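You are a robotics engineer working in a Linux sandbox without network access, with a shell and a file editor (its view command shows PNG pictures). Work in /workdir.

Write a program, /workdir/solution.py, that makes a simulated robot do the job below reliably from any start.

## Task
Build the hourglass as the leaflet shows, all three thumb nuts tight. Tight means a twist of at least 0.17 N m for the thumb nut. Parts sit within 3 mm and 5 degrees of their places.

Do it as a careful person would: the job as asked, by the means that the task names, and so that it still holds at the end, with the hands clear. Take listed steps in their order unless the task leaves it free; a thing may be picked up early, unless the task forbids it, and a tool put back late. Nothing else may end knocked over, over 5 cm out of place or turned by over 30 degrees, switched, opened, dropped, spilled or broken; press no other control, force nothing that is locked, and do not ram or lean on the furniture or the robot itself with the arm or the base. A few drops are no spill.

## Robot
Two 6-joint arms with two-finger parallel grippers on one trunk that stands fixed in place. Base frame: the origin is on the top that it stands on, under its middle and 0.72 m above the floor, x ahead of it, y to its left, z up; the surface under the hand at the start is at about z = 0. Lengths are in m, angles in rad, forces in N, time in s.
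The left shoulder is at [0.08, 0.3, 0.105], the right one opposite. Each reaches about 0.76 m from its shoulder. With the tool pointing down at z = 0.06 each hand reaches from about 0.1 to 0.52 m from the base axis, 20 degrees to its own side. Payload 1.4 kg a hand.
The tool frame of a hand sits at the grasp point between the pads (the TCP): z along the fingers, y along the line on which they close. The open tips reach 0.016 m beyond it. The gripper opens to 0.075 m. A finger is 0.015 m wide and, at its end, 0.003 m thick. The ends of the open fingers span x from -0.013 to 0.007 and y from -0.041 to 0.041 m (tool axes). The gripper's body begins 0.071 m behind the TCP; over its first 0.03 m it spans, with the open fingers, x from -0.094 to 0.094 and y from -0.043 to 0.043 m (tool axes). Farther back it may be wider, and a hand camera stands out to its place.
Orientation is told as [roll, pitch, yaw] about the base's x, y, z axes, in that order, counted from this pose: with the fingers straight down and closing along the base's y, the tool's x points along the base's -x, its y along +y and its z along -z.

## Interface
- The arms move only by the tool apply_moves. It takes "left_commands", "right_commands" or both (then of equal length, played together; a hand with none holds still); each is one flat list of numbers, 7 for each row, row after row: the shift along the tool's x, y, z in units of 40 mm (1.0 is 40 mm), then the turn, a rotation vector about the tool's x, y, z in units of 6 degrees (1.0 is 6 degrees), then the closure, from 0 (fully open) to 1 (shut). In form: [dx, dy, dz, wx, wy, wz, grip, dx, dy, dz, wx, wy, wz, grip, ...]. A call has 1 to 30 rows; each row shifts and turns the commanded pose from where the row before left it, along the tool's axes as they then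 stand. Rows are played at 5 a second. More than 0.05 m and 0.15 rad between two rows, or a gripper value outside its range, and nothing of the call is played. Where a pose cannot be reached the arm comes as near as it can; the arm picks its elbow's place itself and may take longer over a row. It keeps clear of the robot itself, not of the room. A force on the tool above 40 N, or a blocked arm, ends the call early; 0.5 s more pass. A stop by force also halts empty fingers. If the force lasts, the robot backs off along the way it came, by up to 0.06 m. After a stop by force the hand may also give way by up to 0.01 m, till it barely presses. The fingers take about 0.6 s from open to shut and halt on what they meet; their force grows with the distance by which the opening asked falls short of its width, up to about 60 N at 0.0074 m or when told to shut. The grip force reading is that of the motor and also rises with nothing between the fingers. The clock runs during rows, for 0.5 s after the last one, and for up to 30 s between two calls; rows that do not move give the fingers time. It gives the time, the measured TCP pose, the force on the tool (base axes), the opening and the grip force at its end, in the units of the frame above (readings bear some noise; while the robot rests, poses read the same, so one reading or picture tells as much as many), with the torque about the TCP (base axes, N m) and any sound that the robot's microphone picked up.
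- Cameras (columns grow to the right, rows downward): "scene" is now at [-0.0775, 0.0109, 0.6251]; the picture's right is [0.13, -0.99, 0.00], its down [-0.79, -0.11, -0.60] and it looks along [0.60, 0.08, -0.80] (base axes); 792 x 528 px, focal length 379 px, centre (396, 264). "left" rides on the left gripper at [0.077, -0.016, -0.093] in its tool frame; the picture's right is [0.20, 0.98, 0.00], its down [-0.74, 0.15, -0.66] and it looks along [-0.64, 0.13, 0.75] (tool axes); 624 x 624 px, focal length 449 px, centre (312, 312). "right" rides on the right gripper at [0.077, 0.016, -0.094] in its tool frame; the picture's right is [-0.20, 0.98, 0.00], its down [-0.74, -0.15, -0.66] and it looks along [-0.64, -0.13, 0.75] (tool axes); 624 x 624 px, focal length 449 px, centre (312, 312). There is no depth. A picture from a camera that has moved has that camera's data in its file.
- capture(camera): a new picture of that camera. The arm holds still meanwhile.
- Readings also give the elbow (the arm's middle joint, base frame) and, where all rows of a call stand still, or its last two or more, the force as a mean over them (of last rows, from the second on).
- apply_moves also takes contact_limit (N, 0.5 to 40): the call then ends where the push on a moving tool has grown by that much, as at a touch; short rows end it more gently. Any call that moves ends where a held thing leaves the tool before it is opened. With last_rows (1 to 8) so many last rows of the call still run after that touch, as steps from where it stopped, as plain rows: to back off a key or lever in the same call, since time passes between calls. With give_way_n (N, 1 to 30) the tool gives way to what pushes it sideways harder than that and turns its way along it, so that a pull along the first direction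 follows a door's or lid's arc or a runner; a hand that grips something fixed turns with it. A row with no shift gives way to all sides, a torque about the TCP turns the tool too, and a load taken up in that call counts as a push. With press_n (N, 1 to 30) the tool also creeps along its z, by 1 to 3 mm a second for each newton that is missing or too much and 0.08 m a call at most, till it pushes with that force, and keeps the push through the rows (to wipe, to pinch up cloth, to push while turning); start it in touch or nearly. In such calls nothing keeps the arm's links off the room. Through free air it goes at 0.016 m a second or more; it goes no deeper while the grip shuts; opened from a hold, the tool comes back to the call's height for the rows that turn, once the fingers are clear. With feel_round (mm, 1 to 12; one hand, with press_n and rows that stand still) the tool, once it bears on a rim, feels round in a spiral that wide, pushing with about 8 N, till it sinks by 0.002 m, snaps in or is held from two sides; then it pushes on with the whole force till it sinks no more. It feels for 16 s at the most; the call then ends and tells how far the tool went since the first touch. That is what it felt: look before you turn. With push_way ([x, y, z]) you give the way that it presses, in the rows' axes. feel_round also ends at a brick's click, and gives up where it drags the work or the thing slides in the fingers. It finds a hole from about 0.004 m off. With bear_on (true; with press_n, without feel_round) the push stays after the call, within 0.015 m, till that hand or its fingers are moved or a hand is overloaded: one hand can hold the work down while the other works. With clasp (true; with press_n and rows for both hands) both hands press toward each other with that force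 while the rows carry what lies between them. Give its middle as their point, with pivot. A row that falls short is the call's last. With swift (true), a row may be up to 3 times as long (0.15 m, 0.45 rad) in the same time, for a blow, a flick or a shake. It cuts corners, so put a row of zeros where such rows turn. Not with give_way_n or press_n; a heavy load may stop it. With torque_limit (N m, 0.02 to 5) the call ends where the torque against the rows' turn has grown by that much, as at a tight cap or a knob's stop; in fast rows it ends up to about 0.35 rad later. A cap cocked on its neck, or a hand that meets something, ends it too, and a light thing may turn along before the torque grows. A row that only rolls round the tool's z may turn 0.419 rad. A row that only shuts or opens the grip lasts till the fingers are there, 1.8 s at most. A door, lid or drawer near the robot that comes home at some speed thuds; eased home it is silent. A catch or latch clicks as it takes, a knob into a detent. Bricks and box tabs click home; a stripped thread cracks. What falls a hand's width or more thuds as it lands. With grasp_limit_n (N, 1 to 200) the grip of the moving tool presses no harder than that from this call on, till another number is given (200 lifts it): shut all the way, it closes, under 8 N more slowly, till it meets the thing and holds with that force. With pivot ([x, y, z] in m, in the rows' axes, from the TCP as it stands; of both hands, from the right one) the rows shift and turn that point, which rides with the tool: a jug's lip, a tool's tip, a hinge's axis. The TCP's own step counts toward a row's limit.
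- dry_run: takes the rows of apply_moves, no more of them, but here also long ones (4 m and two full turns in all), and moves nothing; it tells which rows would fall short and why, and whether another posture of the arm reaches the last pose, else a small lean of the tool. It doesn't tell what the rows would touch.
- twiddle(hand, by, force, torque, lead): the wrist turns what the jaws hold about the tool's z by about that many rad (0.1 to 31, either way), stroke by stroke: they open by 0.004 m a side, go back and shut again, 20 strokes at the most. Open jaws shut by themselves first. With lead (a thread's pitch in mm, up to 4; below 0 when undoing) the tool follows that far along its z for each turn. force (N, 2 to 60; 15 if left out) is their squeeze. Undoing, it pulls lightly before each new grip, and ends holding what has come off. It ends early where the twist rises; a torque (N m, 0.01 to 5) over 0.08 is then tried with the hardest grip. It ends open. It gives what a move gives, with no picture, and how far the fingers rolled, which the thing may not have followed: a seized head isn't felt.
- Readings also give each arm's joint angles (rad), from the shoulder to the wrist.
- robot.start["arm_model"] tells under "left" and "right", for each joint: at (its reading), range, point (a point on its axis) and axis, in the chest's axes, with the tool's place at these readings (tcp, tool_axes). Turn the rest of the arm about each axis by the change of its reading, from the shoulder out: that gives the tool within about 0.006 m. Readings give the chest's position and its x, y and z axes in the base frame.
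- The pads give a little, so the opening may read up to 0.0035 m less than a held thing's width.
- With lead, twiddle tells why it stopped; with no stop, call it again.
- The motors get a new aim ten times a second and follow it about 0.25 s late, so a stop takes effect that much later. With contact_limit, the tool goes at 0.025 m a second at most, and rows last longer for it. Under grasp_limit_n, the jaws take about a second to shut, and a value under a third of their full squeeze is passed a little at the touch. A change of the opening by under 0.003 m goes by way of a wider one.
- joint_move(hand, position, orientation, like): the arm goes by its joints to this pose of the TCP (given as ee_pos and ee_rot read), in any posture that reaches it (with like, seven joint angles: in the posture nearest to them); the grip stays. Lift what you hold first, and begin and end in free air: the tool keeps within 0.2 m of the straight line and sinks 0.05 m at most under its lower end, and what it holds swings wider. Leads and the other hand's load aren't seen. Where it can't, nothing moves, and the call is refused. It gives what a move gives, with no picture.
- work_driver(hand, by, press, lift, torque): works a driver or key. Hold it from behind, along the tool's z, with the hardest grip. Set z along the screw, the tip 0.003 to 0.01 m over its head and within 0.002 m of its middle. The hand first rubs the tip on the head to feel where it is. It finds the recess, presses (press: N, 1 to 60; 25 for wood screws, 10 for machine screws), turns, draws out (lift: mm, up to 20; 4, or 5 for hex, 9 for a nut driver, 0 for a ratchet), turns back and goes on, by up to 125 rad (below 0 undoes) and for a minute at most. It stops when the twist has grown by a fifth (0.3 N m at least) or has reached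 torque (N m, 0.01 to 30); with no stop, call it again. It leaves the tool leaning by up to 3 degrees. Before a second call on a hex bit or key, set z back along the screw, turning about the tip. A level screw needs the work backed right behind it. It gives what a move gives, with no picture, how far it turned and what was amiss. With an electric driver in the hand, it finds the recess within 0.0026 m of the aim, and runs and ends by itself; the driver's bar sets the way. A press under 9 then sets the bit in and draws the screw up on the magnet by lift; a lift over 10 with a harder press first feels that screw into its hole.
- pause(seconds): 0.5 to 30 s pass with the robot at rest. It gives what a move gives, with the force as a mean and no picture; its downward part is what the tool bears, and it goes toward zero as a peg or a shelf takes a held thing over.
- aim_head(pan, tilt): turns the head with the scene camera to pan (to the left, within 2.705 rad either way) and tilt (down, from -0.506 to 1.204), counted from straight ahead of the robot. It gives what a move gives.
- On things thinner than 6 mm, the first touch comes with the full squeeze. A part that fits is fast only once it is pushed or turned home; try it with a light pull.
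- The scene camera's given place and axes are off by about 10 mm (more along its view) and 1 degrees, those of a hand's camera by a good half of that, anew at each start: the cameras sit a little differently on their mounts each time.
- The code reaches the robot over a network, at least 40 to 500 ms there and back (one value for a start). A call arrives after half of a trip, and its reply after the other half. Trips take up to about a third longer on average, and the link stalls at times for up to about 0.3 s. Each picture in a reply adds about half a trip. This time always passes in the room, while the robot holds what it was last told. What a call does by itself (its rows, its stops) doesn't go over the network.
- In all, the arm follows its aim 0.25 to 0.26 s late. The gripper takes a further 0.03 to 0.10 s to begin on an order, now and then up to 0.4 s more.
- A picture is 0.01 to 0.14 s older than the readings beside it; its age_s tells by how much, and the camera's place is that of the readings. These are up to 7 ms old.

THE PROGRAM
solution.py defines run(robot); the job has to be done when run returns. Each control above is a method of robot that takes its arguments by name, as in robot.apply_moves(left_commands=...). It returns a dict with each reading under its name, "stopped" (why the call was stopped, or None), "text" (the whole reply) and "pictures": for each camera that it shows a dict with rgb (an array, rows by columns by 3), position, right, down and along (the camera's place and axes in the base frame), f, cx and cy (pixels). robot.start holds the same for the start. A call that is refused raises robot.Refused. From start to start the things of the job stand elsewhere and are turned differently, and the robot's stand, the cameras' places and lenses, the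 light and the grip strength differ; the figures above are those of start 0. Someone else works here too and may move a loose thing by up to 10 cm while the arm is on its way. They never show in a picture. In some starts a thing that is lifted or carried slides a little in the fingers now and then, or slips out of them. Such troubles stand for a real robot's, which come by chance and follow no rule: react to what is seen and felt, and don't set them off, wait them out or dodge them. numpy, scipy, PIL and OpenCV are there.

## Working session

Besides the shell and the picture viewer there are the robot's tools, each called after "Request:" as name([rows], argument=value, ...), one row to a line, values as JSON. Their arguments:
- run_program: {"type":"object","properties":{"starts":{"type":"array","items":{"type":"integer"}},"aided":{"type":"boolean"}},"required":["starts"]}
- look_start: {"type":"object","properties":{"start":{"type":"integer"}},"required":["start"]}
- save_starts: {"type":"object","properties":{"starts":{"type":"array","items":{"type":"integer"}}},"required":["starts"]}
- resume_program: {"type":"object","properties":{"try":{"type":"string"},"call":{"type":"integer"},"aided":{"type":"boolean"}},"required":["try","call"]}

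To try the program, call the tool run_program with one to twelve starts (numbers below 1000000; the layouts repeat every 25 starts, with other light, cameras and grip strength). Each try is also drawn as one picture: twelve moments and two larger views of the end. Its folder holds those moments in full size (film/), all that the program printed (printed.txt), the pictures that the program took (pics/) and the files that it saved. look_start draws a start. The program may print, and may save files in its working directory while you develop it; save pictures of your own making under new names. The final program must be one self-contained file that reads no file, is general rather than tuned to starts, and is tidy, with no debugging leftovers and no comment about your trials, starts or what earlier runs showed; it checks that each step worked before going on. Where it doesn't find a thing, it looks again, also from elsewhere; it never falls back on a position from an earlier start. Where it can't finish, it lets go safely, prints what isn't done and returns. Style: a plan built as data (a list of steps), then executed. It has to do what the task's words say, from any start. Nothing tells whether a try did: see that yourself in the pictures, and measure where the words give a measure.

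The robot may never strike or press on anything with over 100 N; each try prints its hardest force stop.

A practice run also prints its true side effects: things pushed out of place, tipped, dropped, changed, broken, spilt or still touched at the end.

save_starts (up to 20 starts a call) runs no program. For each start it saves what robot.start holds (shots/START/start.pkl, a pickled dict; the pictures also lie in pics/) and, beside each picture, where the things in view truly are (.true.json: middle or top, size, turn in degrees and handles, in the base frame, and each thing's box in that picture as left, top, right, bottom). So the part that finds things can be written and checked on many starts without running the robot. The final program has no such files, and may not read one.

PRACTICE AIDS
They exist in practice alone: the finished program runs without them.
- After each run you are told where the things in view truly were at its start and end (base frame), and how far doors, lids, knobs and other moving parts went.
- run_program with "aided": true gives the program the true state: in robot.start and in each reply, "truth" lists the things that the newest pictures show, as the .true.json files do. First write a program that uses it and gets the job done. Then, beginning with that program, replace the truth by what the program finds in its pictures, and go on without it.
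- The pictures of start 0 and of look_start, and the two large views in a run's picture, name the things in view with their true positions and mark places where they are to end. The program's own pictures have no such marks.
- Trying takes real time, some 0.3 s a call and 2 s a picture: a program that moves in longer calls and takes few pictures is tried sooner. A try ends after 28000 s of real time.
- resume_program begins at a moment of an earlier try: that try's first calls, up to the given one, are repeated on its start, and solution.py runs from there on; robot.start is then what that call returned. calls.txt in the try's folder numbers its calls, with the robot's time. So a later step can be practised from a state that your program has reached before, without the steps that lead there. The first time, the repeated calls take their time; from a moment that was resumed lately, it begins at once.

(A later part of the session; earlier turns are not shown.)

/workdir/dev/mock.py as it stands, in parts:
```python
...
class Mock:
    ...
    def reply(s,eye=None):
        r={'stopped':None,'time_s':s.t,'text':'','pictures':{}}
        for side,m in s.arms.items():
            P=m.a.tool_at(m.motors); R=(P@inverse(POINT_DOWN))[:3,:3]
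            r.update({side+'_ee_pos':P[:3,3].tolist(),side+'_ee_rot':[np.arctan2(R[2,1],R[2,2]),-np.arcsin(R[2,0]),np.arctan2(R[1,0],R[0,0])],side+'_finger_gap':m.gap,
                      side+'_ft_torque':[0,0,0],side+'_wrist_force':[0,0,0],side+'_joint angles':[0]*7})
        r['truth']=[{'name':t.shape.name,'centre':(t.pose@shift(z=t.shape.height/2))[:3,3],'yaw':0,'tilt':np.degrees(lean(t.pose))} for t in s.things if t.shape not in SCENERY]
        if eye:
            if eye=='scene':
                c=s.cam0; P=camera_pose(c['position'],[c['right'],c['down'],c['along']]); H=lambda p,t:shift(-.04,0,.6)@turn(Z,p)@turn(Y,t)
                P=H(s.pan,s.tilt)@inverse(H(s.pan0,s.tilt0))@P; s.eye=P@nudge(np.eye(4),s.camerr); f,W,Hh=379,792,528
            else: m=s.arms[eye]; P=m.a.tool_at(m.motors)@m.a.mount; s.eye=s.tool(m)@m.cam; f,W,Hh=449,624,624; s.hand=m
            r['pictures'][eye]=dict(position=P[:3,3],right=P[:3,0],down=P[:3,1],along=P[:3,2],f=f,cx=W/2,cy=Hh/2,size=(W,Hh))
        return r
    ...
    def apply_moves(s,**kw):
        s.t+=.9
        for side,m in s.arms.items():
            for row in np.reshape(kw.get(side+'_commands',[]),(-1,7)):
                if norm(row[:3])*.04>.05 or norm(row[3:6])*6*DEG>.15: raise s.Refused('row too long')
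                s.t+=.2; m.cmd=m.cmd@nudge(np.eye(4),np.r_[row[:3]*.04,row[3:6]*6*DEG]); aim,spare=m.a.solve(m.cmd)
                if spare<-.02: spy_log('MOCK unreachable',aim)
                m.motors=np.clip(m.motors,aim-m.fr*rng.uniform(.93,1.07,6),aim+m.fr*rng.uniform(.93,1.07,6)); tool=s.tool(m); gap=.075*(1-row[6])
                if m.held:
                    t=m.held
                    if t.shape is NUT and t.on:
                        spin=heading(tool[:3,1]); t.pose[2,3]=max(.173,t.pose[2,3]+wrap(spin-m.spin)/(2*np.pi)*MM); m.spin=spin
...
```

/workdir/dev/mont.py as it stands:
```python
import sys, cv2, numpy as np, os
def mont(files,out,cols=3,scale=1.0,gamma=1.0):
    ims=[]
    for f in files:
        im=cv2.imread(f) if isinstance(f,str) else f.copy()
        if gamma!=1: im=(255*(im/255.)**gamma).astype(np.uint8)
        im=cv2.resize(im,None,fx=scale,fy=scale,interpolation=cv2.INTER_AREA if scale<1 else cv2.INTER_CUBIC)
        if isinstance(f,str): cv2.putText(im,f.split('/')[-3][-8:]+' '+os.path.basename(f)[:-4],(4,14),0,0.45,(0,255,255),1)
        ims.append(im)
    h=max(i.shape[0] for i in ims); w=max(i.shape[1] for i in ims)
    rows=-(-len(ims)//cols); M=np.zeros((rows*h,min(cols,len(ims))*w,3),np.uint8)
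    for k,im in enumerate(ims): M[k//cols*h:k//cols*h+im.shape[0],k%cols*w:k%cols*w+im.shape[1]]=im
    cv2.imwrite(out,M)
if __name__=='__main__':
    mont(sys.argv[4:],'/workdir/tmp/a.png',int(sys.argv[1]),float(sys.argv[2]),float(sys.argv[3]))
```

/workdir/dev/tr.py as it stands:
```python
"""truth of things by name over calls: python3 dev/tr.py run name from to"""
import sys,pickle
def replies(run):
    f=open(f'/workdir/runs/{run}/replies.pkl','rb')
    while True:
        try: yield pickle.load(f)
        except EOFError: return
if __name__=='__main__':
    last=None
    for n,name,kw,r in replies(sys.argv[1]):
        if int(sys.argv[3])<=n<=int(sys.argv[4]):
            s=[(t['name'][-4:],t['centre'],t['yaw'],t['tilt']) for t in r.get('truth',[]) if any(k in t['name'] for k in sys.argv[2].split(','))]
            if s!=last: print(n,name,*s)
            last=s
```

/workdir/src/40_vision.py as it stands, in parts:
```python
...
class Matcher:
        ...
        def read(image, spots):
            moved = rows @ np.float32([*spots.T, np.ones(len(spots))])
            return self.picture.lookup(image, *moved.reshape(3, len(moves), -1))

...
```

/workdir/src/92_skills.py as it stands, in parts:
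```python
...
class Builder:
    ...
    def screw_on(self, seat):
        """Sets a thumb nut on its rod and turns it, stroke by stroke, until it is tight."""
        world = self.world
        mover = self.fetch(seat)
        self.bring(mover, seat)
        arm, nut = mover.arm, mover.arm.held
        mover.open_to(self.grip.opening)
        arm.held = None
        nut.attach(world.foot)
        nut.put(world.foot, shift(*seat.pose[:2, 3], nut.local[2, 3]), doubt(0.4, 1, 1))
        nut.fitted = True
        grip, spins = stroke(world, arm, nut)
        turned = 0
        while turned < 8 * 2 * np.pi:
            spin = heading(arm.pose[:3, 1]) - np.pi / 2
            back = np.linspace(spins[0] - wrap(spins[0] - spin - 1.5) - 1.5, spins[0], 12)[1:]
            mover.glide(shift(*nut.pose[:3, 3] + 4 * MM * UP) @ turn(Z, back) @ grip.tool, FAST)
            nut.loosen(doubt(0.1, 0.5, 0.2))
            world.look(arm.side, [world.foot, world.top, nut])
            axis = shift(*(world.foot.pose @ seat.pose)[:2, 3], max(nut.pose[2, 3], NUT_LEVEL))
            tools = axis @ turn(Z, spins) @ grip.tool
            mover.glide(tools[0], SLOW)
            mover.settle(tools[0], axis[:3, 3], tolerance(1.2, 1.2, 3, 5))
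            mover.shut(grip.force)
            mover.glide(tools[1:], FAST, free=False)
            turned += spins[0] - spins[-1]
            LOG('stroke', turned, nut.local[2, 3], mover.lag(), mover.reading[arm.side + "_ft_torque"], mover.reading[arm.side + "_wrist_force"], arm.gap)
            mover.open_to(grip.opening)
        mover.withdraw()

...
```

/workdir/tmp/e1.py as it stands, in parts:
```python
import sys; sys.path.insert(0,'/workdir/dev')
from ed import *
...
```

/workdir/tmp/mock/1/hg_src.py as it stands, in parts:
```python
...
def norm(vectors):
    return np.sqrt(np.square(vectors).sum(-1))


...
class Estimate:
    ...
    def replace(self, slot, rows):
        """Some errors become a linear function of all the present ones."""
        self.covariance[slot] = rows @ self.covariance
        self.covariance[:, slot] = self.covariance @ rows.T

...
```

```bash
cd /workdir; awk '$1>=100' runs/011_start1/trace.txt | cut -c1-170 | head -330
```

```text
 100  259.4    look left cpu 0.5 foot(1,4,-0) bulb(0,3,-0)
 106  268.3    settle P[406.6 141.8 187.8] [0.414 0.143 0.029] arr(6, 6) -> True calls 6 cpu 0.0
 107  268.3    look left cpu 0.5 foot(1,4,-0) bulb(0,3,-0)
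 109  272.8  glide arr(1, 4, 4) 0.011 -> None calls 1 cpu 0.0
 109  272.8 release left bulb
 110  274.0  open_to 0.036 -> None calls 1 cpu 0.0
 111  277.1  withdraw  -> None calls 1 cpu 0.0
 111  277.1 locate left bulb
 112  277.1  look left cpu 0.6 boar(1,5,-0) colu(-0,4,1) colu(1,4,0) colu(0,5,1)
 112  277.1  view left [0.417 0.142 0.089] 0.2 bulb [[0.296 0.101 0.237]]
 114  287.1   travel [-0.511 -0.501  2.389  0.468  0.009  1.755] None -> None calls 2 cpu 0.2
 115  287.1   look left cpu 1.2 foot(1,4,-0) leaf(4,3,-0) bulb(1,3,1) coll(1,2,-1)
 115  287.1 === step 4 put the other cork ring on the bulb
 115  287.1 search ring
 117  301.9  travel [ 1.43 -0.15  1.3   1.45  0.    0.  ] -> None calls 2 cpu 0.3
 117  301.9  sweep_head [ring] [0.7]
 119  303.2   look scene cpu 0.9 foot(1,4,-0) top(1,2,0) leaf(5,3,-0) boar bulb(1,3,1) colu(0,4,1) coll(-0,3,-0) nut(1,2,0) colu(1,4,0) coll(0,3,-1) nut(0,3,0) colu(0,5,1
 119  303.2  sweep_head [ring] [0.1]
 121  307.4   look scene cpu 0.7 foot(1,4,-0) top(1,2,0) leaf(5,3,-0) boar bulb(1,3,1) colu(0,4,1) coll(-0,3,-0) nut(1,2,0) colu(1,4,0) coll(0,3,-1) nut(0,3,0) colu(0,5,1
 121  307.4   discover ring cpu 1.2
 121  307.4  sweep_head [ring] [-0.55]
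 123  311.7   look scene cpu 0.8 foot(1,4,-0) top(1,2,0) leaf(5,3,-0) boar bulb(1,3,0) colu(0,4,1) coll(-0,3,-0) nut(1,2,0) colu(1,4,0) coll(0,3,-1) nut(0,3,0) colu(0,5,1
 123  311.7   discover ring cpu 1.1
 123  311.7  sweep_head [ring] [1.2]
 125  316.8   look scene cpu 0.8 foot(1,4,-0) leaf(5,3,-0) boar bulb(1,3,0) colu(0,4,1) coll(-0,3,-1) nut(1,2,0) colu(1,4,0) coll(0,3,-1) nut(0,3,0) colu(0,5,1) coll(1,3,
 125  316.8  view right [0.413 0.143 0.092] 0.3 foot []
 126  324.0   travel [ 0.534  0.426  1.131  1.114 -0.654  0.871] 0.075 -> None calls 1 cpu 0.2
 127  324.0   look right cpu 0.8 foot(1,4,-0) leaf(5,3,-0) boar(1,5,-0) bulb(1,3,0) colu(0,4,1) colu(1,4,0) colu(0,5,1)
 127  324.0  discover ring cpu 1.2
 127  324.0  view right [0.413 0.143 0.092] 0.3 foot [[ 0.285 -0.003  0.329]]
 128  330.4   travel [1.063 0.524 0.8   1.325 0.276 1.866] None -> None calls 1 cpu 0.2
 129  330.4   look right cpu 0.7 foot(1,4,-0) leaf(5,3,-0) boar(1,5,-0) bulb(1,3,1) colu(0,4,1) colu(1,5,0) nut(1,3,0) coll(1,3,-1)
 129  330.4  view right [0.413 0.143 0.092] 0.3 foot [[ 0.285 -0.003  0.329],[0.225 0.185 0.323]]
 131  342.1   travel [ 0.813  0.337  1.123  1.136 -0.123 -1.945] None -> None calls 2 cpu 0.2
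 132  342.1   look right cpu 0.7 foot(1,4,-0) boar(1,5,-0) bulb(1,3,0) colu(0,4,1) coll(-0,3,-1) colu(1,5,0) coll(0,4,-1) nut(0,3,0) colu(0,5,1) nut(-1,4,0)
 132  342.1  discover ring cpu 1.1 [213. 432.   6.](-1,3,-0)
 132  342.1  view right [ 0.15 -0.4   0.  ] 0.33
 137  377.3   travel [ 2.202  0.52   2.217  1.446  0.133 -1.125] None -> None calls 5 cpu 1.4
 138  377.3   look right cpu 0.0
 138  377.3 choose_pick World [ring] ring -> <0.7 left [213. 432.   6.] tilt 27> calls 0 cpu 0.2
 138  377.3 travel [ 0.   -0.15  1.3   1.45  0.    0.  ] -> EXC calls 0 cpu 1.7
 138  377.3 PRINT   there is no free way for the arm; trying again
 138  377.3 recover 
 139  381.7  withdraw  -> None calls 1 cpu 0.0
 139  381.7 === step 4 put the other cork ring on the bulb
 139  381.7 choose_pick World [ring] ring -> <0.7 left [213. 432.   6.] tilt 27> calls 0 cpu 0.2
 141  395.2 travel [ 0.   -0.15  1.3   1.45  0.    0.  ] -> None calls 2 cpu 0.4
 141  395.2 take left ring Grip <0.4 >
 142  396.5   open_to 0.058 -> None calls 1 cpu 0.0
 143  403.0  travel [ 0.908 -0.32   2.266  1.125  0.466  1.415] 0.058 -> None calls 2 cpu 0.2
 144  403.0  look left cpu 0.8 !boar(1,5,-0) colu(1,4,0) colu(1,5,0) coll(0,4,-1) colu(1,5,0) nut(-1,4,0) ring(0,5,-0) ring(-2,4,-0)
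 145  406.6  glide P[209.1 434.4  39.4] 0.022 -> None calls 1 cpu 0.0
 145  406.6  settle P[209.1 434.4  37.9] [0.209 0.434 0.038] arr(6, 6) -> True calls 0 cpu 0.0
 146  406.6  look left cpu 1.0 !boar(1,5,-0) colu(1,4,0) colu(1,5,0) coll(1,3,-1) colu(1,5,0) nut(-1,4,0) ring(-2,4,-0)
 147  410.2  glide P[209.  434.4  21.4] 0.007 -> None calls 1 cpu 0.0
 148  411.5  settle P[209.  434.4  19.9] [0.209 0.434 0.02 ] arr(6, 6) -> True calls 1 cpu 0.0
 149  411.5  look left cpu 0.2 !ring(-2,4,-0)
 149  411.5  settle P[209.  434.4  19.9] [0.209 0.434 0.02 ] arr(6, 6) -> True calls 0 cpu 0.0
 150  415.5  shut 8 -> None calls 1 cpu 0.0 gap 39.4
 151  418.2  glide P[209.2 434.6  58.5] 0.011 -> None calls 1 cpu 0.0
 152  418.2  look left cpu 0.8 foot(1,4,-0) bulb(1,3,0) colu(1,4,0) colu(1,5,0) coll(0,4,-1) colu(1,6,0) ring(-0,5,0) ring(0,2,-0)
 152  418.2 bring left ring
 153  425.9  travel [-0.472  0.22   1.237  1.24  -0.215 -0.42 ] -> None calls 1 cpu 0.3
 154  425.9  look left cpu 1.2 foot(1,4,-0) boar(1,5,-0) bulb(1,3,0) colu(1,4,0) colu(1,5,0) colu(1,6,0) ring(4,4,-1)
 155  430.5  glide arr(3, 4, 4) 0.011 -> None calls 1 cpu 0.0
 155  430.5  enter left ring 5.236
 155  430.5   line_up left ring 5.236 0
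 156  430.5    look left cpu 0.6 foot(1,4,-0) bulb(1,3,0) ring(5,4,-1)
 159  435.6    settle P[406.9 141.1 187.4] [0.413 0.141 0.169] arr(6, 6) -> True calls 3 cpu 0.0
 160  435.6    look left cpu 0.7 foot(1,4,-0) bulb(1,3,1) ring(5,4,-1)
 161  438.2    settle P[406.5 141.  187.5] [0.413 0.141 0.169] arr(6, 6) -> True calls 1 cpu 0.0
 162  438.2    look left cpu 0.6 foot(1,4,-0) bulb(1,3,1) ring(5,4,-2)
 164  442.8   line_up left ring 5.236 0
 165  442.8    look left cpu 0.7 foot(1,4,-0) bulb(1,3,1) ring(5,4,-1 t1/2)
 172  453.1    settle P[406.4 141.  187.6] [0.413 0.141 0.169] arr(6, 6) -> False calls 7 cpu 0.1
 173  453.1    look left cpu 0.8 foot(1,4,-0) bulb(1,3,1) ring(6,4,-1 t1/2)
 180  463.4    settle P[406.2 141.  187.7] [0.413 0.141 0.169] arr(6, 6) -> False calls 7 cpu 0.1
 181  463.4    look left cpu 0.6 foot(1,4,-0) bulb(1,3,1) ring(5,4,-1 t2/2)
 188  473.6    settle P[406.2 141.  187.7] [0.413 0.141 0.169] arr(6, 6) -> False calls 7 cpu 0.1
 189  473.6    look left cpu 0.7 foot(1,4,-0) bulb(1,3,1) ring(6,4,-2 t2/2)
 191  478.2   line_up left ring 5.236 0.0013
 192  478.2    look left cpu 0.5 foot(1,4,-0) bulb(1,3,1) ring(5,4,-1 t3/3)
 199  488.3    settle P[407.6 141.2 187.7] [0.414 0.141 0.169] arr(6, 6) -> False calls 7 cpu 0.1
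 200  488.3    look left cpu 0.7 foot(1,4,-0) bulb(1,3,1) ring(5,4,-1 t3/4)
 207  498.6    settle P[407.6 141.2 187.7] [0.414 0.141 0.169] arr(6, 6) -> False calls 7 cpu 0.1
 208  498.6    look left cpu 0.3 foot(1,4,-0) bulb(0,3,1) ring(6,4,-1 t3/3)
 215  508.6    settle P[407.4 141.2 187.8] [0.414 0.141 0.169] arr(6, 6) -> False calls 7 cpu 0.1
 216  508.6    look left cpu 0.6 foot(1,4,-0) bulb(0,3,1) ring(6,4,-1 t3/4)
 223  518.7    settle P[407.5 141.2 187.8] [0.414 0.141 0.169] arr(6, 6) -> False calls 7 cpu 0.1
 224  518.7    look left cpu 0.6 foot(1,4,-0) bulb(0,3,1) ring(5,4,-1 t4/4)
 226  523.3   line_up left ring 5.236 -0.0013
 227  523.3    look left cpu 0.6 foot(1,4,-0) bulb(0,3,1) ring(6,3,-1 t10/11)
 234  533.4    settle P[406.4 141.3 188.5] [0.411 0.141 0.169] arr(6, 6) -> False calls 7 cpu 0.1
 235  533.4    look left cpu 0.7 foot(1,4,-0) bulb(0,3,1) ring(5,4,-2 t2/3)
 242  543.7    settle P[406.5 141.3 188.4] [0.411 0.141 0.169] arr(6, 6) -> False calls 7 cpu 0.1
 243  543.7    look left cpu 0.7 foot(1,4,-0) bulb(0,3,1) ring(6,3,-1 t2/2)
 245  547.6    settle P[406.6 141.4 188.3] [0.411 0.141 0.169] arr(6, 6) -> True calls 2 cpu 0.0
 246  547.6    look left cpu 0.7 foot(1,4,-0) bulb(0,3,1) ring(5,4,-2 t1/2)
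 248  552.3   line_up left ring 5.236 0.0026
 249  552.3    look left cpu 0.5 foot(1,4,-0) bulb(0,3,1) ring(5,4,-2 t1/2)
 253  558.5    settle P[410.4 141.6 188.4] [0.415 0.141 0.169] arr(6, 6) -> True calls 4 cpu 0.0
 254  558.5    look left cpu 0.6 foot(1,4,-0) bulb(0,3,1) ring(5,4,-2 t1/2)
 261  568.6    settle P[410.3 141.6 188.5] [0.415 0.141 0.169] arr(6, 6) -> False calls 7 cpu 0.1
 262  568.6    look left cpu 0.8 foot(1,4,-0) bulb(0,3,1) ring(6,4,-2)
 269  579.0    settle P[410.4 141.5 188.5] [0.415 0.141 0.169] arr(6, 6) -> False calls 7 cpu 0.1
 270  579.0    look left cpu 0.5 foot(1,4,-0) bulb(0,3,1) ring(6,4,-3)
 273  583.9    settle P[410.3 141.6 188.5] [0.415 0.141 0.169] arr(6, 6) -> True calls 3 cpu 0.0
 274  583.9    look left cpu 0.6 foot(1,4,-0) bulb(0,3,1) ring(5,4,-2)
 276  589.1  glide arr(1, 4, 4) 0.011 -> None calls 1 cpu 0.0
 276  589.1 release left ring
 277  590.3  open_to 0.052 -> None calls 1 cpu 0.0
 278  593.4  withdraw  -> None calls 1 cpu 0.0
 278  593.4 locate left ring
 279  593.4  look left cpu 0.8 foot(1,4,-0) boar(1,5,-0) bulb(0,3,1) colu(1,4,0) colu(1,5,0) colu(1,5,0) ring(3,3,-2 t2/0)
 279  593.4 === step 5 put a collar on rod 1
 279  593.4 choose_pick World [collar,collar,collar] collar -> <3.7 left [361. -41.  12.] tilt 42> calls 0 cpu 1.4
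 279  593.4 take left collar Grip <0.6 >
 280  598.5   open_to 0.04 -> None calls 1 cpu 0.0
 281  603.2  travel [-0.841  0.221  1.851  0.336  0.021  0.023] 0.04 -> None calls 2 cpu 0.2
 282  603.2  look left cpu 0.4 coll(1,3,-1)
 283  606.3  glide P[357.8 -36.5  49. ] 0.022 -> None calls 1 cpu 0.0
 283  606.3  settle P[357.8 -36.5  47.5] [ 0.358 -0.036  0.048] arr(6, 6) -> True calls 0 cpu 0.0
 284  606.3  look left cpu 0.3 coll(1,3,-1)
 285  609.1  glide P[357.8 -36.4  31. ] 0.007 -> None calls 1 cpu 0.0
 285  609.1  settle P[357.8 -36.4  29.5] [ 0.358 -0.036  0.03 ] arr(6, 6) -> True calls 0 cpu 0.0
 286  609.1  look left cpu 0.2 coll(1,3,-1)
 286  609.1  settle P[357.8 -36.5  29.5] [ 0.358 -0.036  0.03 ] arr(6, 6) -> True calls 0 cpu 0.0
 287  612.4  shut 12 -> None calls 1 cpu 0.0 gap 20.6
 288  614.7  glide P[357.5 -36.9  70. ] 0.011 -> None calls 1 cpu 0.0
 289  614.7  look left cpu 0.5 coll(2,3,1)
 289  614.7 bring left collar
 290  621.6  travel [-0.078  0.156  1.319  1.306  0.665  1.008] -> None calls 1 cpu 0.4
 291  621.6  look left cpu 0.8 foot(1,4,-0) leaf(5,4,0) bulb(0,3,1) coll(1,3,0) ring(2,3,-1 t2/0)
 292  624.9  glide arr(2, 4, 4) 0.011 -> None calls 1 cpu 0.0
 292  624.9  enter left collar 4.363
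 292  624.9   line_up left collar 4.363 0
 293  624.9    look left cpu 0.8 foot(1,4,-0) bulb(0,3,1) ring(2,3,-1 t2/0) coll(1,4,0)
 300  635.3    settle P[409.9 199.2 217.7] [0.412 0.194 0.188] arr(6, 6) -> False calls 7 cpu 0.1
 301  635.3    look left cpu 1.0 foot(1,4,-0) bulb(0,3,1) ring(2,3,-1 t2/0) coll(1,4,0)
 302  638.2    settle P[409.9 199.  217.7] [0.412 0.194 0.188] arr(6, 6) -> True calls 1 cpu 0.0
 303  638.2    look left cpu 1.0 foot(1,4,-0) bulb(1,3,1) ring(2,3,-0 t2/0) coll(1,4,0)
 304  641.1    settle P[409.9 199.  217.7] [0.412 0.194 0.188] arr(6, 6) -> True calls 1 cpu 0.0
 305  641.1    look left cpu 0.8 foot(1,4,-0) bulb(1,3,1) ring(2,3,-0 t2/0) coll(1,4,0)
 311  650.2    settle P[409.9 198.9 217.7] [0.412 0.194 0.188] arr(6, 6) -> True calls 6 cpu 0.1
 312  650.2    look left cpu 0.9 foot(1,4,-0) bulb(1,3,1) ring(2,3,-0 t2/0) coll(1,4,1)
 314  659.0  glide arr(1, 4, 4) 0.011 -> None calls 1 cpu 0.1
 314  659.0 release left collar
 315  660.3  open_to 0.0316 -> None calls 1 cpu 0.0
 316  663.0  withdraw  -> None calls 1 cpu 0.1
 316  663.0 locate left collar
 317  663.0  look left cpu 0.9 foot(1,4,-0) leaf(5,4,0) boar(1,5,-0) bulb(1,3,1) colu(0,4,0) coll(0,4,-0)
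 317  663.0 === step 6 put a collar on rod 2
 317  663.0 choose_pick World [collar,collar] collar -> <3.7 left [335. 326.  12.] tilt 42> calls 0 cpu 0.9
 317  663.0 take left collar Grip <0.6 >
 318  666.6   open_to 0.04 -> None calls 1 cpu 0.0
 319  669.5  travel [ 0.387 -0.182  2.197  0.857  0.691  1.162] 0.04 -> None calls 2 cpu 0.2
 320  669.5  look left cpu 1.2 foot(1,4,-0) leaf(5,4,0) !boar(1,5,-0) bulb(1,3,1) colu(0,4,0) colu(1,5,0) coll(0,4,-1) colu(1,6,0) coll(0,5,-0) ring(-1,5,1)
 321  673.4  glide P[331.6 329.9  49.1] 0.022 -> None calls 1 cpu 0.0
 321  673.4  settle P[331.6 329.9  47.6] [0.332 0.33  0.048] arr(6, 6) -> True calls 0 cpu 0.0
 322  673.4  look left cpu 1.0 foot(1,4,-0) !boar(1,5,-0) colu(1,5,0) coll(0,4,-1) colu(1,6,0) coll(0,5,0) nut(-1,4,0)
 323  677.1  glide P[331.6 330.   31. ] 0.007 -> None calls 1 cpu 0.0
 323  677.1  settle P[331.6 330.   29.5] [0.332 0.33  0.03 ] arr(6, 6) -> True calls 0 cpu 0.0
 324  677.1  look left cpu 0.2 coll(0,4,-1)
 325  679.2  settle P[331.6 330.1  29.5] [0.332 0.33  0.03 ] arr(6, 6) -> True calls 1 cpu 0.0
 326  681.7  shut 12 -> None calls 1 cpu 0.0 gap 20.3
 327  684.1  glide P[332.4 330.3  69.4] 0.011 -> None calls 1 cpu 0.0
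 328  684.1  look left cpu 1.2 foot(1,4,-0) bulb(1,3,1) colu(0,4,0) colu(1,5,0) coll(-1,3,0) colu(1,6,0) coll(1,4,-0) ring(-0,5,1)
 328  684.1 bring left collar
 329  692.1  travel [-0.721  0.013  1.498  1.124 -0.558 -0.756] -> None calls 1 cpu 0.4
 330  692.1  look left cpu 0.9 foot(1,4,-0) leaf(5,4,0) boar(1,5,-0) bulb(1,3,1) colu(0,4,0) colu(-1,7,0) coll(2,3,0) colu(1,6,0) ring(2,4,-0 t2/0)
 331  695.3  glide arr(2, 4, 4) 0.011 -> None calls 1 cpu 0.0
 331  695.3  enter left collar 5.76
 331  695.3   line_up left collar 5.76 0
 332  695.3    look left cpu 0.4 foot(1,4,-0) bulb(1,3,1) ring(2,4,-0 t2/0) coll(3,4,-0)
 333  697.6    settle P[362.3 117.1 216.5] [0.368 0.118 0.188] arr(6, 6) -> True calls 1 cpu 0.0
 334  697.6    look left cpu 0.5 foot(1,4,-0) bulb(1,3,1) ring(2,4,-0 t2/0) coll(2,4,0)
 336  702.1   line_up left collar 5.76 0
 337  702.1    look left cpu 0.3 foot(1,4,-0) bulb(1,3,1) ring(2,4,-0 t2/0) coll(2,4,0)
 340  706.9    settle P[362.3 116.9 216.5] [0.368 0.118 0.188] arr(6, 6) -> True calls 3 cpu 0.0
 341  706.9    look left cpu 0.5 foot(1,4,-0) bulb(1,3,1) ring(2,4,-0 t2/0) coll(3,4,0)
 343  710.5    settle P[362.3 116.9 216.4] [0.368 0.118 0.188] arr(6, 6) -> True calls 2 cpu 0.0
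 344  710.5    look left cpu 0.5 foot(1,4,-0) bulb(1,3,1) ring(2,4,-0 t2/0) coll(3,4,0)
 346  714.2    settle P[362.3 116.9 216.5] [0.368 0.118 0.188] arr(6, 6) -> True calls 2 cpu 0.0
 347  714.2    look left cpu 0.4 foot(1,4,-0) bulb(1,3,1) ring(2,4,-0 t2/0) coll(2,5,1)
 350  719.1    settle P[362.2 116.8 216.5] [0.368 0.118 0.188] arr(6, 6) -> True calls 3 cpu 0.0
 351  719.1    look left cpu 0.4 foot(1,4,-0) bulb(1,3,1) ring(2,4,-0 t2/0) coll(2,5,0)
 353  727.4  glide arr(1, 4, 4) 0.011 -> None calls 1 cpu 0.1
 353  727.4 release left collar
 354  728.6  open_to 0.0316 -> None calls 1 cpu 0.0
 355  731.5  withdraw  -> None calls 1 cpu 0.1
 355  731.5 locate left collar
 356  731.5  look left cpu 1.0 foot(1,4,-0) bulb(1,3,1) colu(0,4,0) colu(-2,10,0) coll(2,3,-0) coll(1,5,-0) ring(2,4,-0 t2/0)
 356  731.5 === step 7 put a collar on rod 3
 356  731.5 choose_pick World [collar] collar -> <5.0 left [216. 264.  13.] tilt 27> calls 0 cpu 0.5
 356  731.5 take left collar Grip <0.1 >
 357  735.0   open_to 0.04 -> None calls 1 cpu 0.0
 358  738.4  travel [-0.457 -0.593  2.377  1.155 -0.428 -1.111] 0.04 -> None calls 2 cpu 0.2
 359  738.4  look left cpu 0.6 colu(0,4,0) coll(-0,3,-0) colu(1,5,0) colu(1,6,0) nut(-1,4,0)
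 360  741.9  glide P[212.8 261.7  49.9] 0.022 -> None calls 1 cpu 0.0
 360  741.9  settle P[212.8 261.7  48.4] [0.213 0.262 0.048] arr(6, 6) -> True calls 0 cpu 0.0
 361  741.9  look left cpu 0.4 coll(-1,3,-0) colu(1,5,0) colu(1,6,0) nut(-1,4,1)
 362  745.0  glide P[212.7 261.5  31.9] 0.007 -> None calls 1 cpu 0.0
 364  747.6  settle P[212.7 261.5  30.4] [0.213 0.262 0.03 ] arr(6, 6) -> True calls 2 cpu 0.0
 365  747.6  look left cpu 0.2 coll(-1,3,-0)
 365  747.6  settle P[212.7 261.6  30.5] [0.213 0.262 0.03 ] arr(6, 6) -> True calls 0 cpu 0.0
 366  750.9  shut 12 -> None calls 1 cpu 0.0 gap 20.6
 367  753.6   STOPPED apply_moves stopped in row 9 (left hand): the held thing left the tool; the commanded pose is now the measured one
 368  754.7   restart  -> None calls 1 cpu 0.0
 368  754.7  glide P[213.3 260.6  70.7] 0.011 -> EXC calls 2 cpu 0.0
 368  754.7 PRINT   the left arm was stopped: stopped in row 9 (left hand): the held thing left the tool; the commanded pose is now the measured one; trying again
 368  754.7 recover 
 369  756.6  withdraw  -> None calls 1 cpu 0.0
 369  756.6 === step 7 put a collar on rod 3
 369  756.6 bring left collar
 370  762.7  travel [-0.421  0.489  0.807  1.376  0.043  0.081] -> None calls 1 cpu 0.2
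 370  762.7  forget collar -> None calls 0 cpu 0.0
 370  762.7 PRINT   the brass collar has slipped out of the fingers; trying again
 370  762.7 recover 
 371  765.2  withdraw  -> None calls 1 cpu 0.0
 371  765.2 === step 7 put a collar on rod 3
 371  765.2 search collar
 372  771.3  travel [ 1.43 -0.15  1.3   1.45  0.    0.  ] -> None calls 1 cpu 0.2
 372  771.3  sweep_head [collar] [0.7]
 374  773.0   look scene cpu 0.7 foot(1,4,-0) top(1,2,0) leaf(5,4,0) boar bulb(1,3,1) colu(0,4,0) nut(1,2,0) colu(1,5,0) coll(2,3,-0) nut(0,3,0) colu(1,6,0) coll(1,5,-0) 
 374  773.0   discover collar cpu 0.9 [221. 261.  13.](-0,3,-0)
 374  773.0 choose_pick World [collar] collar -> <5.0 left [221. 261.  13.] tilt 27> calls 0 cpu 0.7
 374  773.0 take left collar Grip <0.1 >
 375  777.4   open_to 0.04 -> None calls 1 cpu 0.0
 377  787.0  travel [-0.013 -0.55   2.357  1.156  0.438  1.169] 0.04 -> None calls 3 cpu 0.2
 378  787.0  look left cpu 1.3 foot(1,4,-0) top(1,2,0) leaf(5,4,0) coll(-0,2,-0) nut(0,3,0) coll(0,4,-0)
 379  791.3  glide P[219.6 263.8  50. ] 0.022 -> None calls 1 cpu 0.0
 379  791.3  settle P[219.6 263.8  48.5] [0.22  0.264 0.048] arr(6, 6) -> True calls 0 cpu 0.0
 380  791.3  look left cpu 0.5 top(1,2,-0) leaf(5,4,0) coll(-0,2,-0) nut(0,3,0) coll(0,4,-0)
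 381  794.5  glide P[219.6 263.9  32. ] 0.007 -> None calls 1 cpu 0.0
 381  794.5  settle P[219.6 263.9  30.5] [0.22  0.264 0.03 ] arr(6, 6) -> True calls 0 cpu 0.0
 382  794.5  look left cpu 0.1 coll(-0,2,-0)
 382  794.5  settle P[219.6 263.9  30.5] [0.22  0.264 0.03 ] arr(6, 6) -> True calls 0 cpu 0.0
 383  797.9  shut 12 -> None calls 1 cpu 0.0 gap 19.0
 384  800.6  glide P[219.4 264.3  70.8] 0.011 -> None calls 1 cpu 0.0
 385  800.6  look left cpu 0.6 foot(1,4,-0) top(1,2,-0) bulb(0,3,1) coll(-1,3,0) coll(0,4,-0)
 385  800.6 bring left collar
 386  808.3  travel [-0.418  0.506  0.778  1.397  0.052  0.088] -> None calls 1 cpu 0.2
 387  808.3  look left cpu 0.4 leaf(4,4,0) boar(1,5,-0) coll(1,4,0) ring(1,4,-0 t2/0)
 387  808.3  glance [0.413 0.143 0.092]
 389  811.0   look scene cpu 0.5 foot(1,4,-0) top(1,2,-0) leaf(5,4,0) boar(1,5,-0) bulb(0,3,1) colu(0,4,0) nut(1,2,0) colu(1,5,0) coll(1,3,-0) nut(0,3,0) coll(0,4,-0) rin
 390  814.5  glide arr(2, 4, 4) 0.011 -> None calls 1 cpu 0.0
 390  814.5  enter left collar 5.411
 390  814.5   line_up left collar 5.411 0
 391  814.5    look left cpu 0.3 ring(1,4,-0 t2/0) coll(2,4,0 t1/2)
 394  819.2    settle P[454.2 119.5 217.8] [0.456 0.118 0.188] arr(6, 6) -> True calls 3 cpu 0.0
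 395  819.2    look left cpu 0.2 ring(1,4,-0 t2/0) coll(1,4,0)
 397  822.5    settle P[454.3 119.5 217.7] [0.456 0.118 0.188] arr(6, 6) -> True calls 2 cpu 0.0
 398  822.5    look left cpu 0.2 ring(1,4,-0 t2/0) coll(1,4,1)
 399  824.6    settle P[454.5 119.5 217.6] [0.456 0.118 0.188] arr(6, 6) -> True calls 1 cpu 0.0
 400  824.6    look left cpu 0.3 ring(1,4,-0 t2/0) coll(1,4,1)
 402  828.1    settle P[454.5 119.5 217.6] [0.456 0.118 0.188] arr(6, 6) -> True calls 2 cpu 0.0
 403  828.1    look left cpu 0.3 ring(1,4,-0 t2/0) coll(1,4,1)
 405  832.2   line_up left collar 5.411 0
 406  832.2    look left cpu 0.3 ring(1,4,-0 t2/0) coll(1,4,1)
 407  834.4    settle P[454.6 119.4 217.6] [0.456 0.118 0.188] arr(6, 6) -> True calls 1 cpu 0.0
 408  834.4    look left cpu 0.3 ring(1,4,-0 t2/0) coll(1,4,1)
 410  838.7   line_up left collar 5.411 0.0013
 411  838.7    look left cpu 0.3 ring(1,4,-0 t2/0) coll(1,5,1)
 418  848.6    settle P[455.8 118.9 217.6] [0.458 0.118 0.188] arr(6, 6) -> False calls 7 cpu 0.1
 419  848.6    look left cpu 0.4 ring(1,4,-0 t2/0) coll(1,4,2 t2/1)
 426  858.5    settle P[455.8 118.9 217.6] [0.458 0.118 0.188] arr(6, 6) -> False calls 7 cpu 0.1
 427  858.5    look left cpu 0.3 ring(1,4,-0 t2/0) coll(1,4,1 t2/1)
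 434  868.5    settle P[455.8 118.9 217.5] [0.458 0.118 0.188] arr(6, 6) -> False calls 7 cpu 0.1
 435  868.5    look left cpu 0.3 ring(1,4,-0 t2/0) coll(1,4,1 t2/0)
 442  878.3    settle P[455.9 118.9 217.5] [0.458 0.118 0.188] arr(6, 6) -> False calls 7 cpu 0.1
 443  878.3    look left cpu 0.2 ring(1,4,-0 t2/0) coll(0,5,2 t2/1)
 445  882.3   line_up left collar 5.411 -0.0013
 446  882.3    look left cpu 0.3 ring(1,4,-0 t2/0) coll(1,4,1 t3/1)
 453  892.3    settle P[453.5 119.9 217.5] [0.455 0.119 0.188] arr(6, 6) -> False calls 7 cpu 0.1
 454  892.3    look left cpu 0.2 ring(1,4,-0 t2/0) coll(1,4,1 t2/1)
 461  902.1    settle P[453.5 119.9 217.5] [0.455 0.119 0.188] arr(6, 6) -> False calls 7 cpu 0.1
 462  902.1    look left cpu 0.2 ring(1,4,-0 t2/0) coll(1,4,1 t3/2)
 469  911.8    settle P[453.5 119.9 217.5] [0.455 0.119 0.188] arr(6, 6) -> False calls 7 cpu 0.0
 470  911.8    look left cpu 0.2 ring(1,4,-0 t2/0) coll(1,4,1 t3/1)
 477  921.6    settle P[453.5 119.9 217.5] [0.455 0.119 0.188] arr(6, 6) -> False calls 7 cpu 0.1
 478  921.6    look left cpu 0.3 ring(1,4,-0 t2/0) coll(0,4,1 t4/2)
 480  926.0   line_up left collar 5.411 0.0026
 481  926.0    look left cpu 0.3 ring(1,4,-0 t2/0) coll(1,4,1 t4/3)
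 488  935.8    settle P[457.1 118.4 217.5] [0.459 0.117 0.188] arr(6, 6) -> False calls 7 cpu 0.1
 489  935.8    look left cpu 0.2 ring(1,4,-0 t2/0) coll(1,4,1 t4/2)
 496  945.5    settle P[457.1 118.5 217.5] [0.459 0.117 0.188] arr(6, 6) -> False calls 7 cpu 0.1
 497  945.5    look left cpu 0.3 ring(1,4,-0 t2/0) coll(1,4,1 t4/2)
 504  955.4    settle P[457.1 118.5 217.5] [0.459 0.117 0.188] arr(6, 6) -> False calls 7 cpu 0.1
 505  955.4    look left cpu 0.3 ring(1,4,-0 t2/0) coll(1,4,0 t4/3)
 512  965.3    settle P[457.2 118.5 217.5] [0.459 0.117 0.188] arr(6, 6) -> False calls 7 cpu 0.1
 513  965.3    look left cpu 0.2 ring(1,4,-0 t2/0) coll(1,4,1 t4/3)
 515  969.2   line_up left collar 5.411 -0.0026
 516  969.2    look left cpu 0.3 ring(1,4,-0 t2/0) coll(1,4,1 t5/4)
 523  979.0    settle P[452.3 120.2 217.5] [0.454 0.119 0.188] arr(6, 6) -> False calls 7 cpu 0.1
 524  979.0    look left cpu 0.5 ring(1,4,-0 t2/0) coll(1,4,0 t5/3)
 531  989.3    settle P[452.3 120.2 217.5] [0.454 0.119 0.188] arr(6, 6) -> False calls 7 cpu 0.1
 532  989.3    look left cpu 0.3 ring(1,4,-0 t2/0) coll(1,4,0 t2/1)
 534  993.3 PRINT Stopped: the brass collar doesn't go on. Not done: put a collar on rod 3.
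 534  993.3 let_go 
 535  999.6  travel [ 1.43 -0.15  1.3   1.45  0.    0.  ] -> None calls 1 cpu 0.2
```

View /workdir/runs/011_start1/film.png

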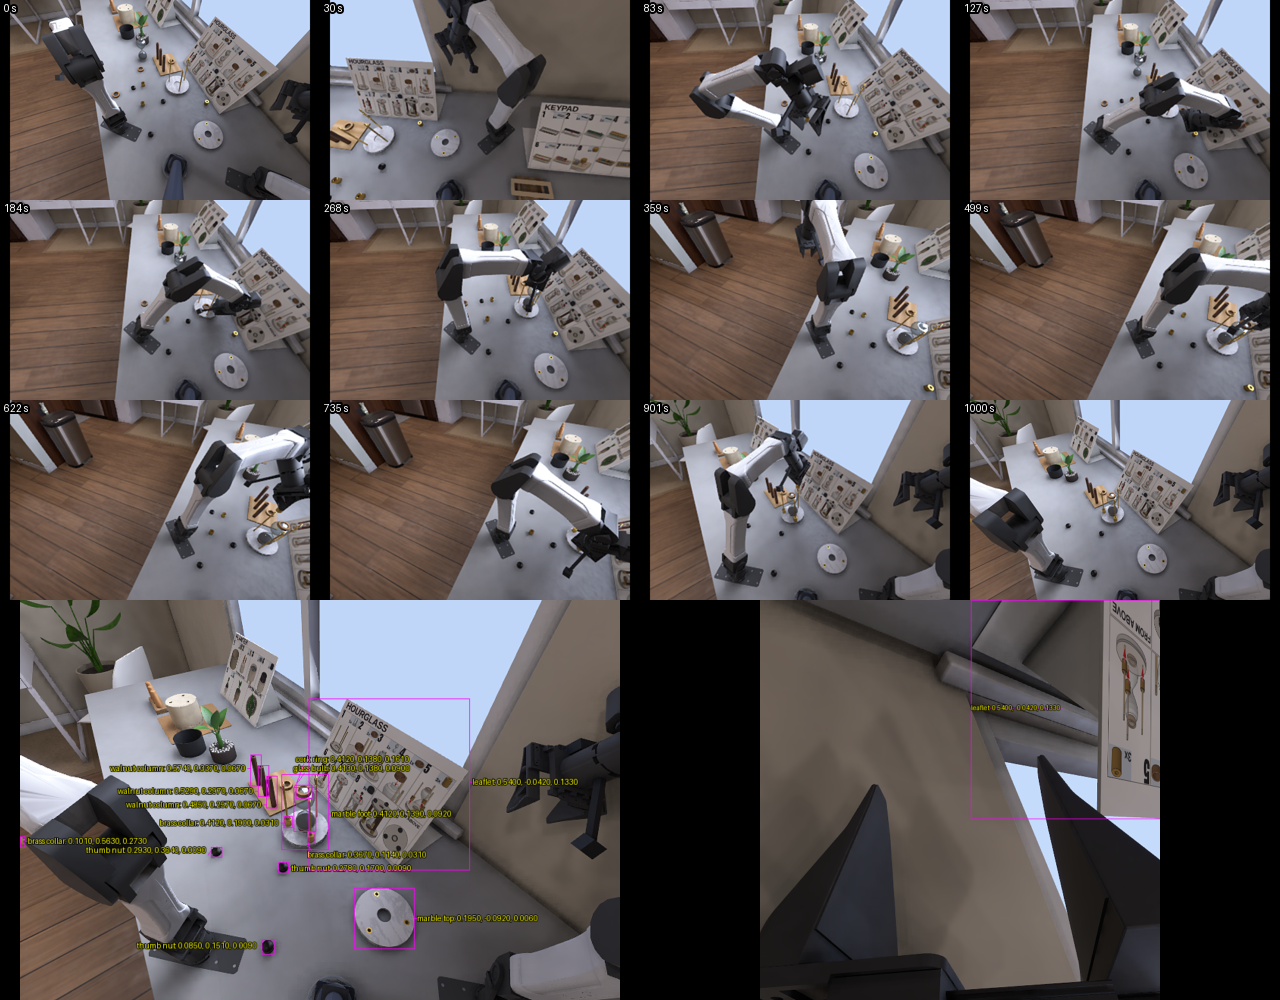

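```bash
cd /workdir; cat > dev/dip.py <<'E'
"""motor readings and truth over calls: python3 dev/dip.py run name from to"""
import sys; sys.path.insert(0,'/workdir/dev')
from tr import replies
import numpy as np
np.set_printoptions(precision=1,suppress=True,linewidth=200)
side=sys.argv[5] if len(sys.argv)>5 else 'left'
for n,name,kw,r in replies(sys.argv[1]):
    if int(sys.argv[3])<=n<=int(sys.argv[4]):
        T=[t for t in r.get('truth',[]) if any(k in t['name'] for k in sys.argv[2].split(','))]
        p=r.get(side+'_ee_pos')
        if p is not None: last=np.array(p)
        T=[t for t in T if 'foot' in t['name'] or np.linalg.norm(np.array(t['centre'])-last)<.13]
        print(n,name[:7],len(kw.get(side+'_commands',[]))//7,*([] if p is None else [np.array(p)*1000,'F',np.array(r.get(side+'_mean force',r[side+'_wrist_force'])),'g%.1f'%(r[side+'_finger_gap']*1000)]),*[(t['name'][-4:],[round(x*1000) for x in t['centre']],t['yaw'],t['tilt']) for t in T])
E
python3 dev/dip.py 011_start1 collar 400 411; python3 dev/dip.py 011_start1 collar 443 446;  python3 dev/dip.py 011_start1 collar 311 317; python3 dev/dip.py 011_start1 collar 334 337; python3 dev/mont.py 3 0.66 0.8 runs/011_start1/ov/0162.jpg runs/011_start1/ov/0227.jpg runs/011_start1/ov/0312.jpg runs/011_start1/ov/0334.jpg runs/011_start1/ov/0403.jpg runs/011_start1/ov/0107.jpg
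```

```text
311 apply_m 2 [407.8 196.7 217.8] F [ 1.6 -0.5  0.2] g20.6 ('llar', [410, 191, 199], -67.0, 0)
312 capture 0 ('llar', [410, 191, 199], -67.0, 0)
313 apply_m 5 [410.3 196.5 207.7] F [ 0.3 -0.3 -0.9] g20.6 ('llar', [412, 190, 190], -67.0, 1)
314 apply_m 22 [408.1 194.9 105.8] F [ 0.6  0.3 -0.1] g20.6 ('llar', [412, 191, 88], -66.0, 1)
315 apply_m 1 [409.5 194.6 105.8] F [0.1 0.3 0.7] g31.5 ('llar', [412, 190, 31], -66.0, 0)
316 apply_m 9 [385.6 252.5 119.3] F [ 0.5 -1.  -1.1] g31.5 ('llar', [412, 190, 31], -66.0, 0)
317 capture 0 ('llar', [412, 190, 31], -66.0, 0)Traceback (most recent call last):
  File "/workdir/dev/dip.py", line 12, in <module>
    T=[t for t in T if 'foot' in t['name'] or np.linalg.norm(np.array(t['centre'])-last)<.13]
                                                                                   ^^^^
NameError: name 'last' is not defined. Did you mean: 'list'?
Traceback (most recent call last):
  File "/workdir/dev/dip.py", line 12, in <module>
    T=[t for t in T if 'foot' in t['name'] or np.linalg.norm(np.array(t['centre'])-last)<.13]
                                                                                   ^^^^
NameError: name 'last' is not defined. Did you mean: 'list'?
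Traceback (most recent call last):
  File "/workdir/dev/dip.py", line 12, in <module>
    T=[t for t in T if 'foot' in t['name'] or np.linalg.norm(np.array(t['centre'])-last)<.13]
                                                                                   ^^^^
NameError: name 'last' is not defined. Did you mean: 'list'?
```

View /workdir/tmp/a.png

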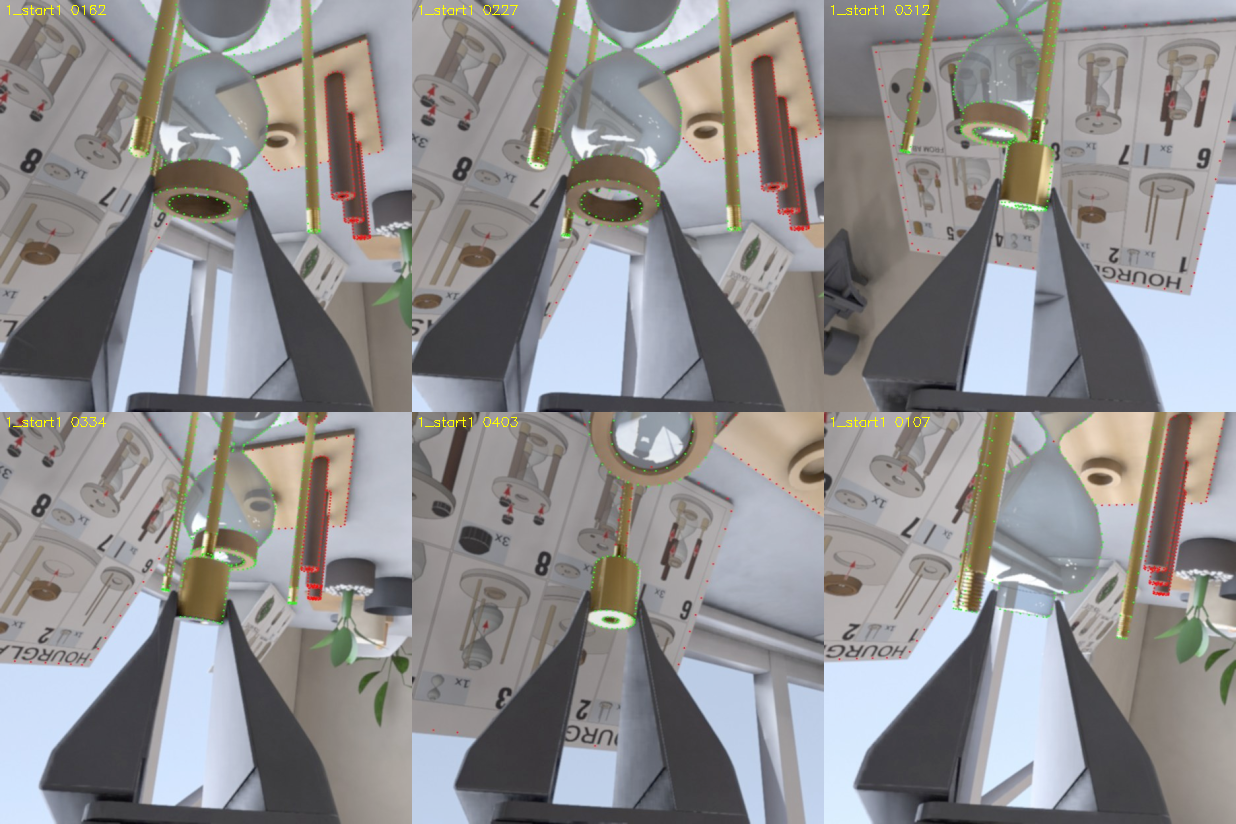

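```bash
cd /workdir; python3 - <<'E'
import re
s=open('dev/dip.py').read()
s=s.replace("for n,name","last=np.zeros(3)\nfor n,name").replace("    if int(sys","    p=r.get(side+'_ee_pos')\n    if p is not None: last=np.array(p)\n    if int(sys")
open('dev/dip.py','w').write(s)
E
python3 dev/dip.py 011_start1 collar 402 410; python3 dev/dip.py 011_start1 collar 443 446;  python3 dev/dip.py 011_start1 collar 334 336; python3 dev/dip.py 011_start1 collar 351 353;  python3 dev/dip.py 011_start1 collar,foot 365 370; python3 dev/dip.py 011_start1 ring,bulb 162 164;  python3 dev/dip.py 011_start1 ring,bulb 274 277
```

```text
402 apply_m 2 [452.5 112.7 217.2] F [-1.5  0.8 -1.4] g19.0 ('llar', [455, 113, 198], 128.0, 1)
403 capture 0 ('llar', [455, 113, 198], 128.0, 1)
404 apply_m 4 [453.1 112.  214.7] F [-2.   0.9  0. ] g19.0 ('llar', [456, 113, 196], 129.0, 2)
405 apply_m 3 [452.  112.7 220.2] F [ 0.  -0.3 -1.4] g19.0 ('llar', [455, 114, 200], 129.0, 1)
406 capture 0 ('llar', [455, 114, 200], 129.0, 1)
407 apply_m 2 [452.2 112.9 219.3] F [ 0.9 -0.6  0. ] g19.0 ('llar', [455, 114, 200], 128.0, 1)
408 capture 0 ('llar', [455, 114, 200], 128.0, 1)
409 apply_m 5 [453.9 111.8 212.7] F [-0.8  0.4 -0.9] g19.0 ('llar', [456, 113, 194], 128.0, 2)
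410 apply_m 3 [452.6 112.9 218.3] F [ 2.  -0.9  0.2] g19.0 ('llar', [455, 113, 198], 128.0, 1)
443 capture 0 ('llar', [457, 112, 198], 126.0, 1)
444 apply_m 4 [453.8 112.1 215.4] F [-1.5  1.   2. ] g19.0 ('llar', [457, 112, 197], 127.0, 1)
445 apply_m 3 [452.  113.  223.9] F [ 1.4 -1.   0.6] g19.0 ('llar', [455, 113, 204], 127.0, 1)
446 capture 0 ('llar', [455, 113, 204], 127.0, 1)
334 capture 0 ('llar', [366, 114, 200], 94.0, 0)
335 apply_m 5 [363.7 110.9 213.2] F [-2.1  0.7  4.7] g20.5 ('llar', [367, 113, 197], 94.0, 1)
336 apply_m 3 [362.  113.2 222.3] F [ 0.8 -0.9  0.8] g20.5 ('llar', [365, 114, 204], 94.0, 1)
351 capture 0 ('llar', [366, 113, 199], 91.0, 1)
352 apply_m 5 [365.2 111.5 210.1] F [-1.4  0.3  0.6] g20.1 ('llar', [368, 113, 193], 91.0, 1)
353 apply_m 22 [363.9 111.2 109. ] F [ 0.  -1.3  0.9] g20.0 ('llar', [368, 114, 92], 89.0, 3) ('llar', [412, 190, 31], -66.0, 0)
365 capture 0 ('foot', [412, 139, 92], 120.0, 0) ('llar', [216, 261, 13], 86.0, 0)
366 apply_m 2 [215.2 257.4  30.2] F [ 0.1 -0.8  0.9] g20.6 ('foot', [412, 139, 92], 120.0, 0) ('llar', [216, 260, 13], 86.0, 0)
367 apply_m 9 [218.  256.2  71.7] F [-0.1  0.4 -0.5] g0.0 ('foot', [412, 139, 92], 120.0, 0) ('llar', [221, 258, 13], 88.0, 0)
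368 joint_m 0 [217.9 256.1  71.7] F [ 0.3 -0.5  0.6] g0.0 ('foot', [412, 139, 92], 120.0, 0) ('llar', [221, 258, 13], 88.0, 0)
369 apply_m 4 [219.  255.1  88.5] F [-0.4  0.3 -1.7] g0.0 ('foot', [412, 139, 92], 120.0, 0) ('llar', [221, 258, 13], 88.0, 0)
370 apply_m 25 [452.  115.8 238.9] F [-2.   0.9 -2.8] g0.0 ('foot', [412, 139, 92], 120.0, 0)
162 capture 0 ('bulb', [413, 138, 90], 66.0, 0) ('ring', [408, 137, 176], -169.0, 0)
163 apply_m 5 [407.2 134.6 183.6] F [-1.5  0.2  1.3] g38.7 ('bulb', [413, 138, 90], 66.0, 0) ('ring', [409, 137, 172], -169.0, 1)
164 apply_m 3 [405.3 135.7 193.3] F [ 0.6 -1.1  0.9] g38.7 ('bulb', [413, 138, 90], 66.0, 0) ('ring', [408, 137, 180], -169.0, 2)
274 capture 0 ('bulb', [413, 138, 90], 66.0, 0) ('ring', [410, 137, 177], -169.0, 1)
275 apply_m 5 [411.6 136.5 181.1] F [-1.7  0.6 -1. ] g38.3 ('bulb', [413, 137, 90], 66.0, 0) ('ring', [412, 137, 169], -169.0, 1)
276 apply_m 6 [409.2 137.7 175.2] F [ 2.2 -0.7  1.6] g38.3 ('bulb', [412, 138, 90], 66.0, 1) ('ring', [410, 139, 162], -167.0, 1)
277 apply_m 1 [408.1 137.9 174.8] F [ 2.4 -1.1  1.2] g51.6 ('bulb', [413, 138, 90], 67.0, 0) ('ring', [412, 138, 161], -167.0, 0)
```

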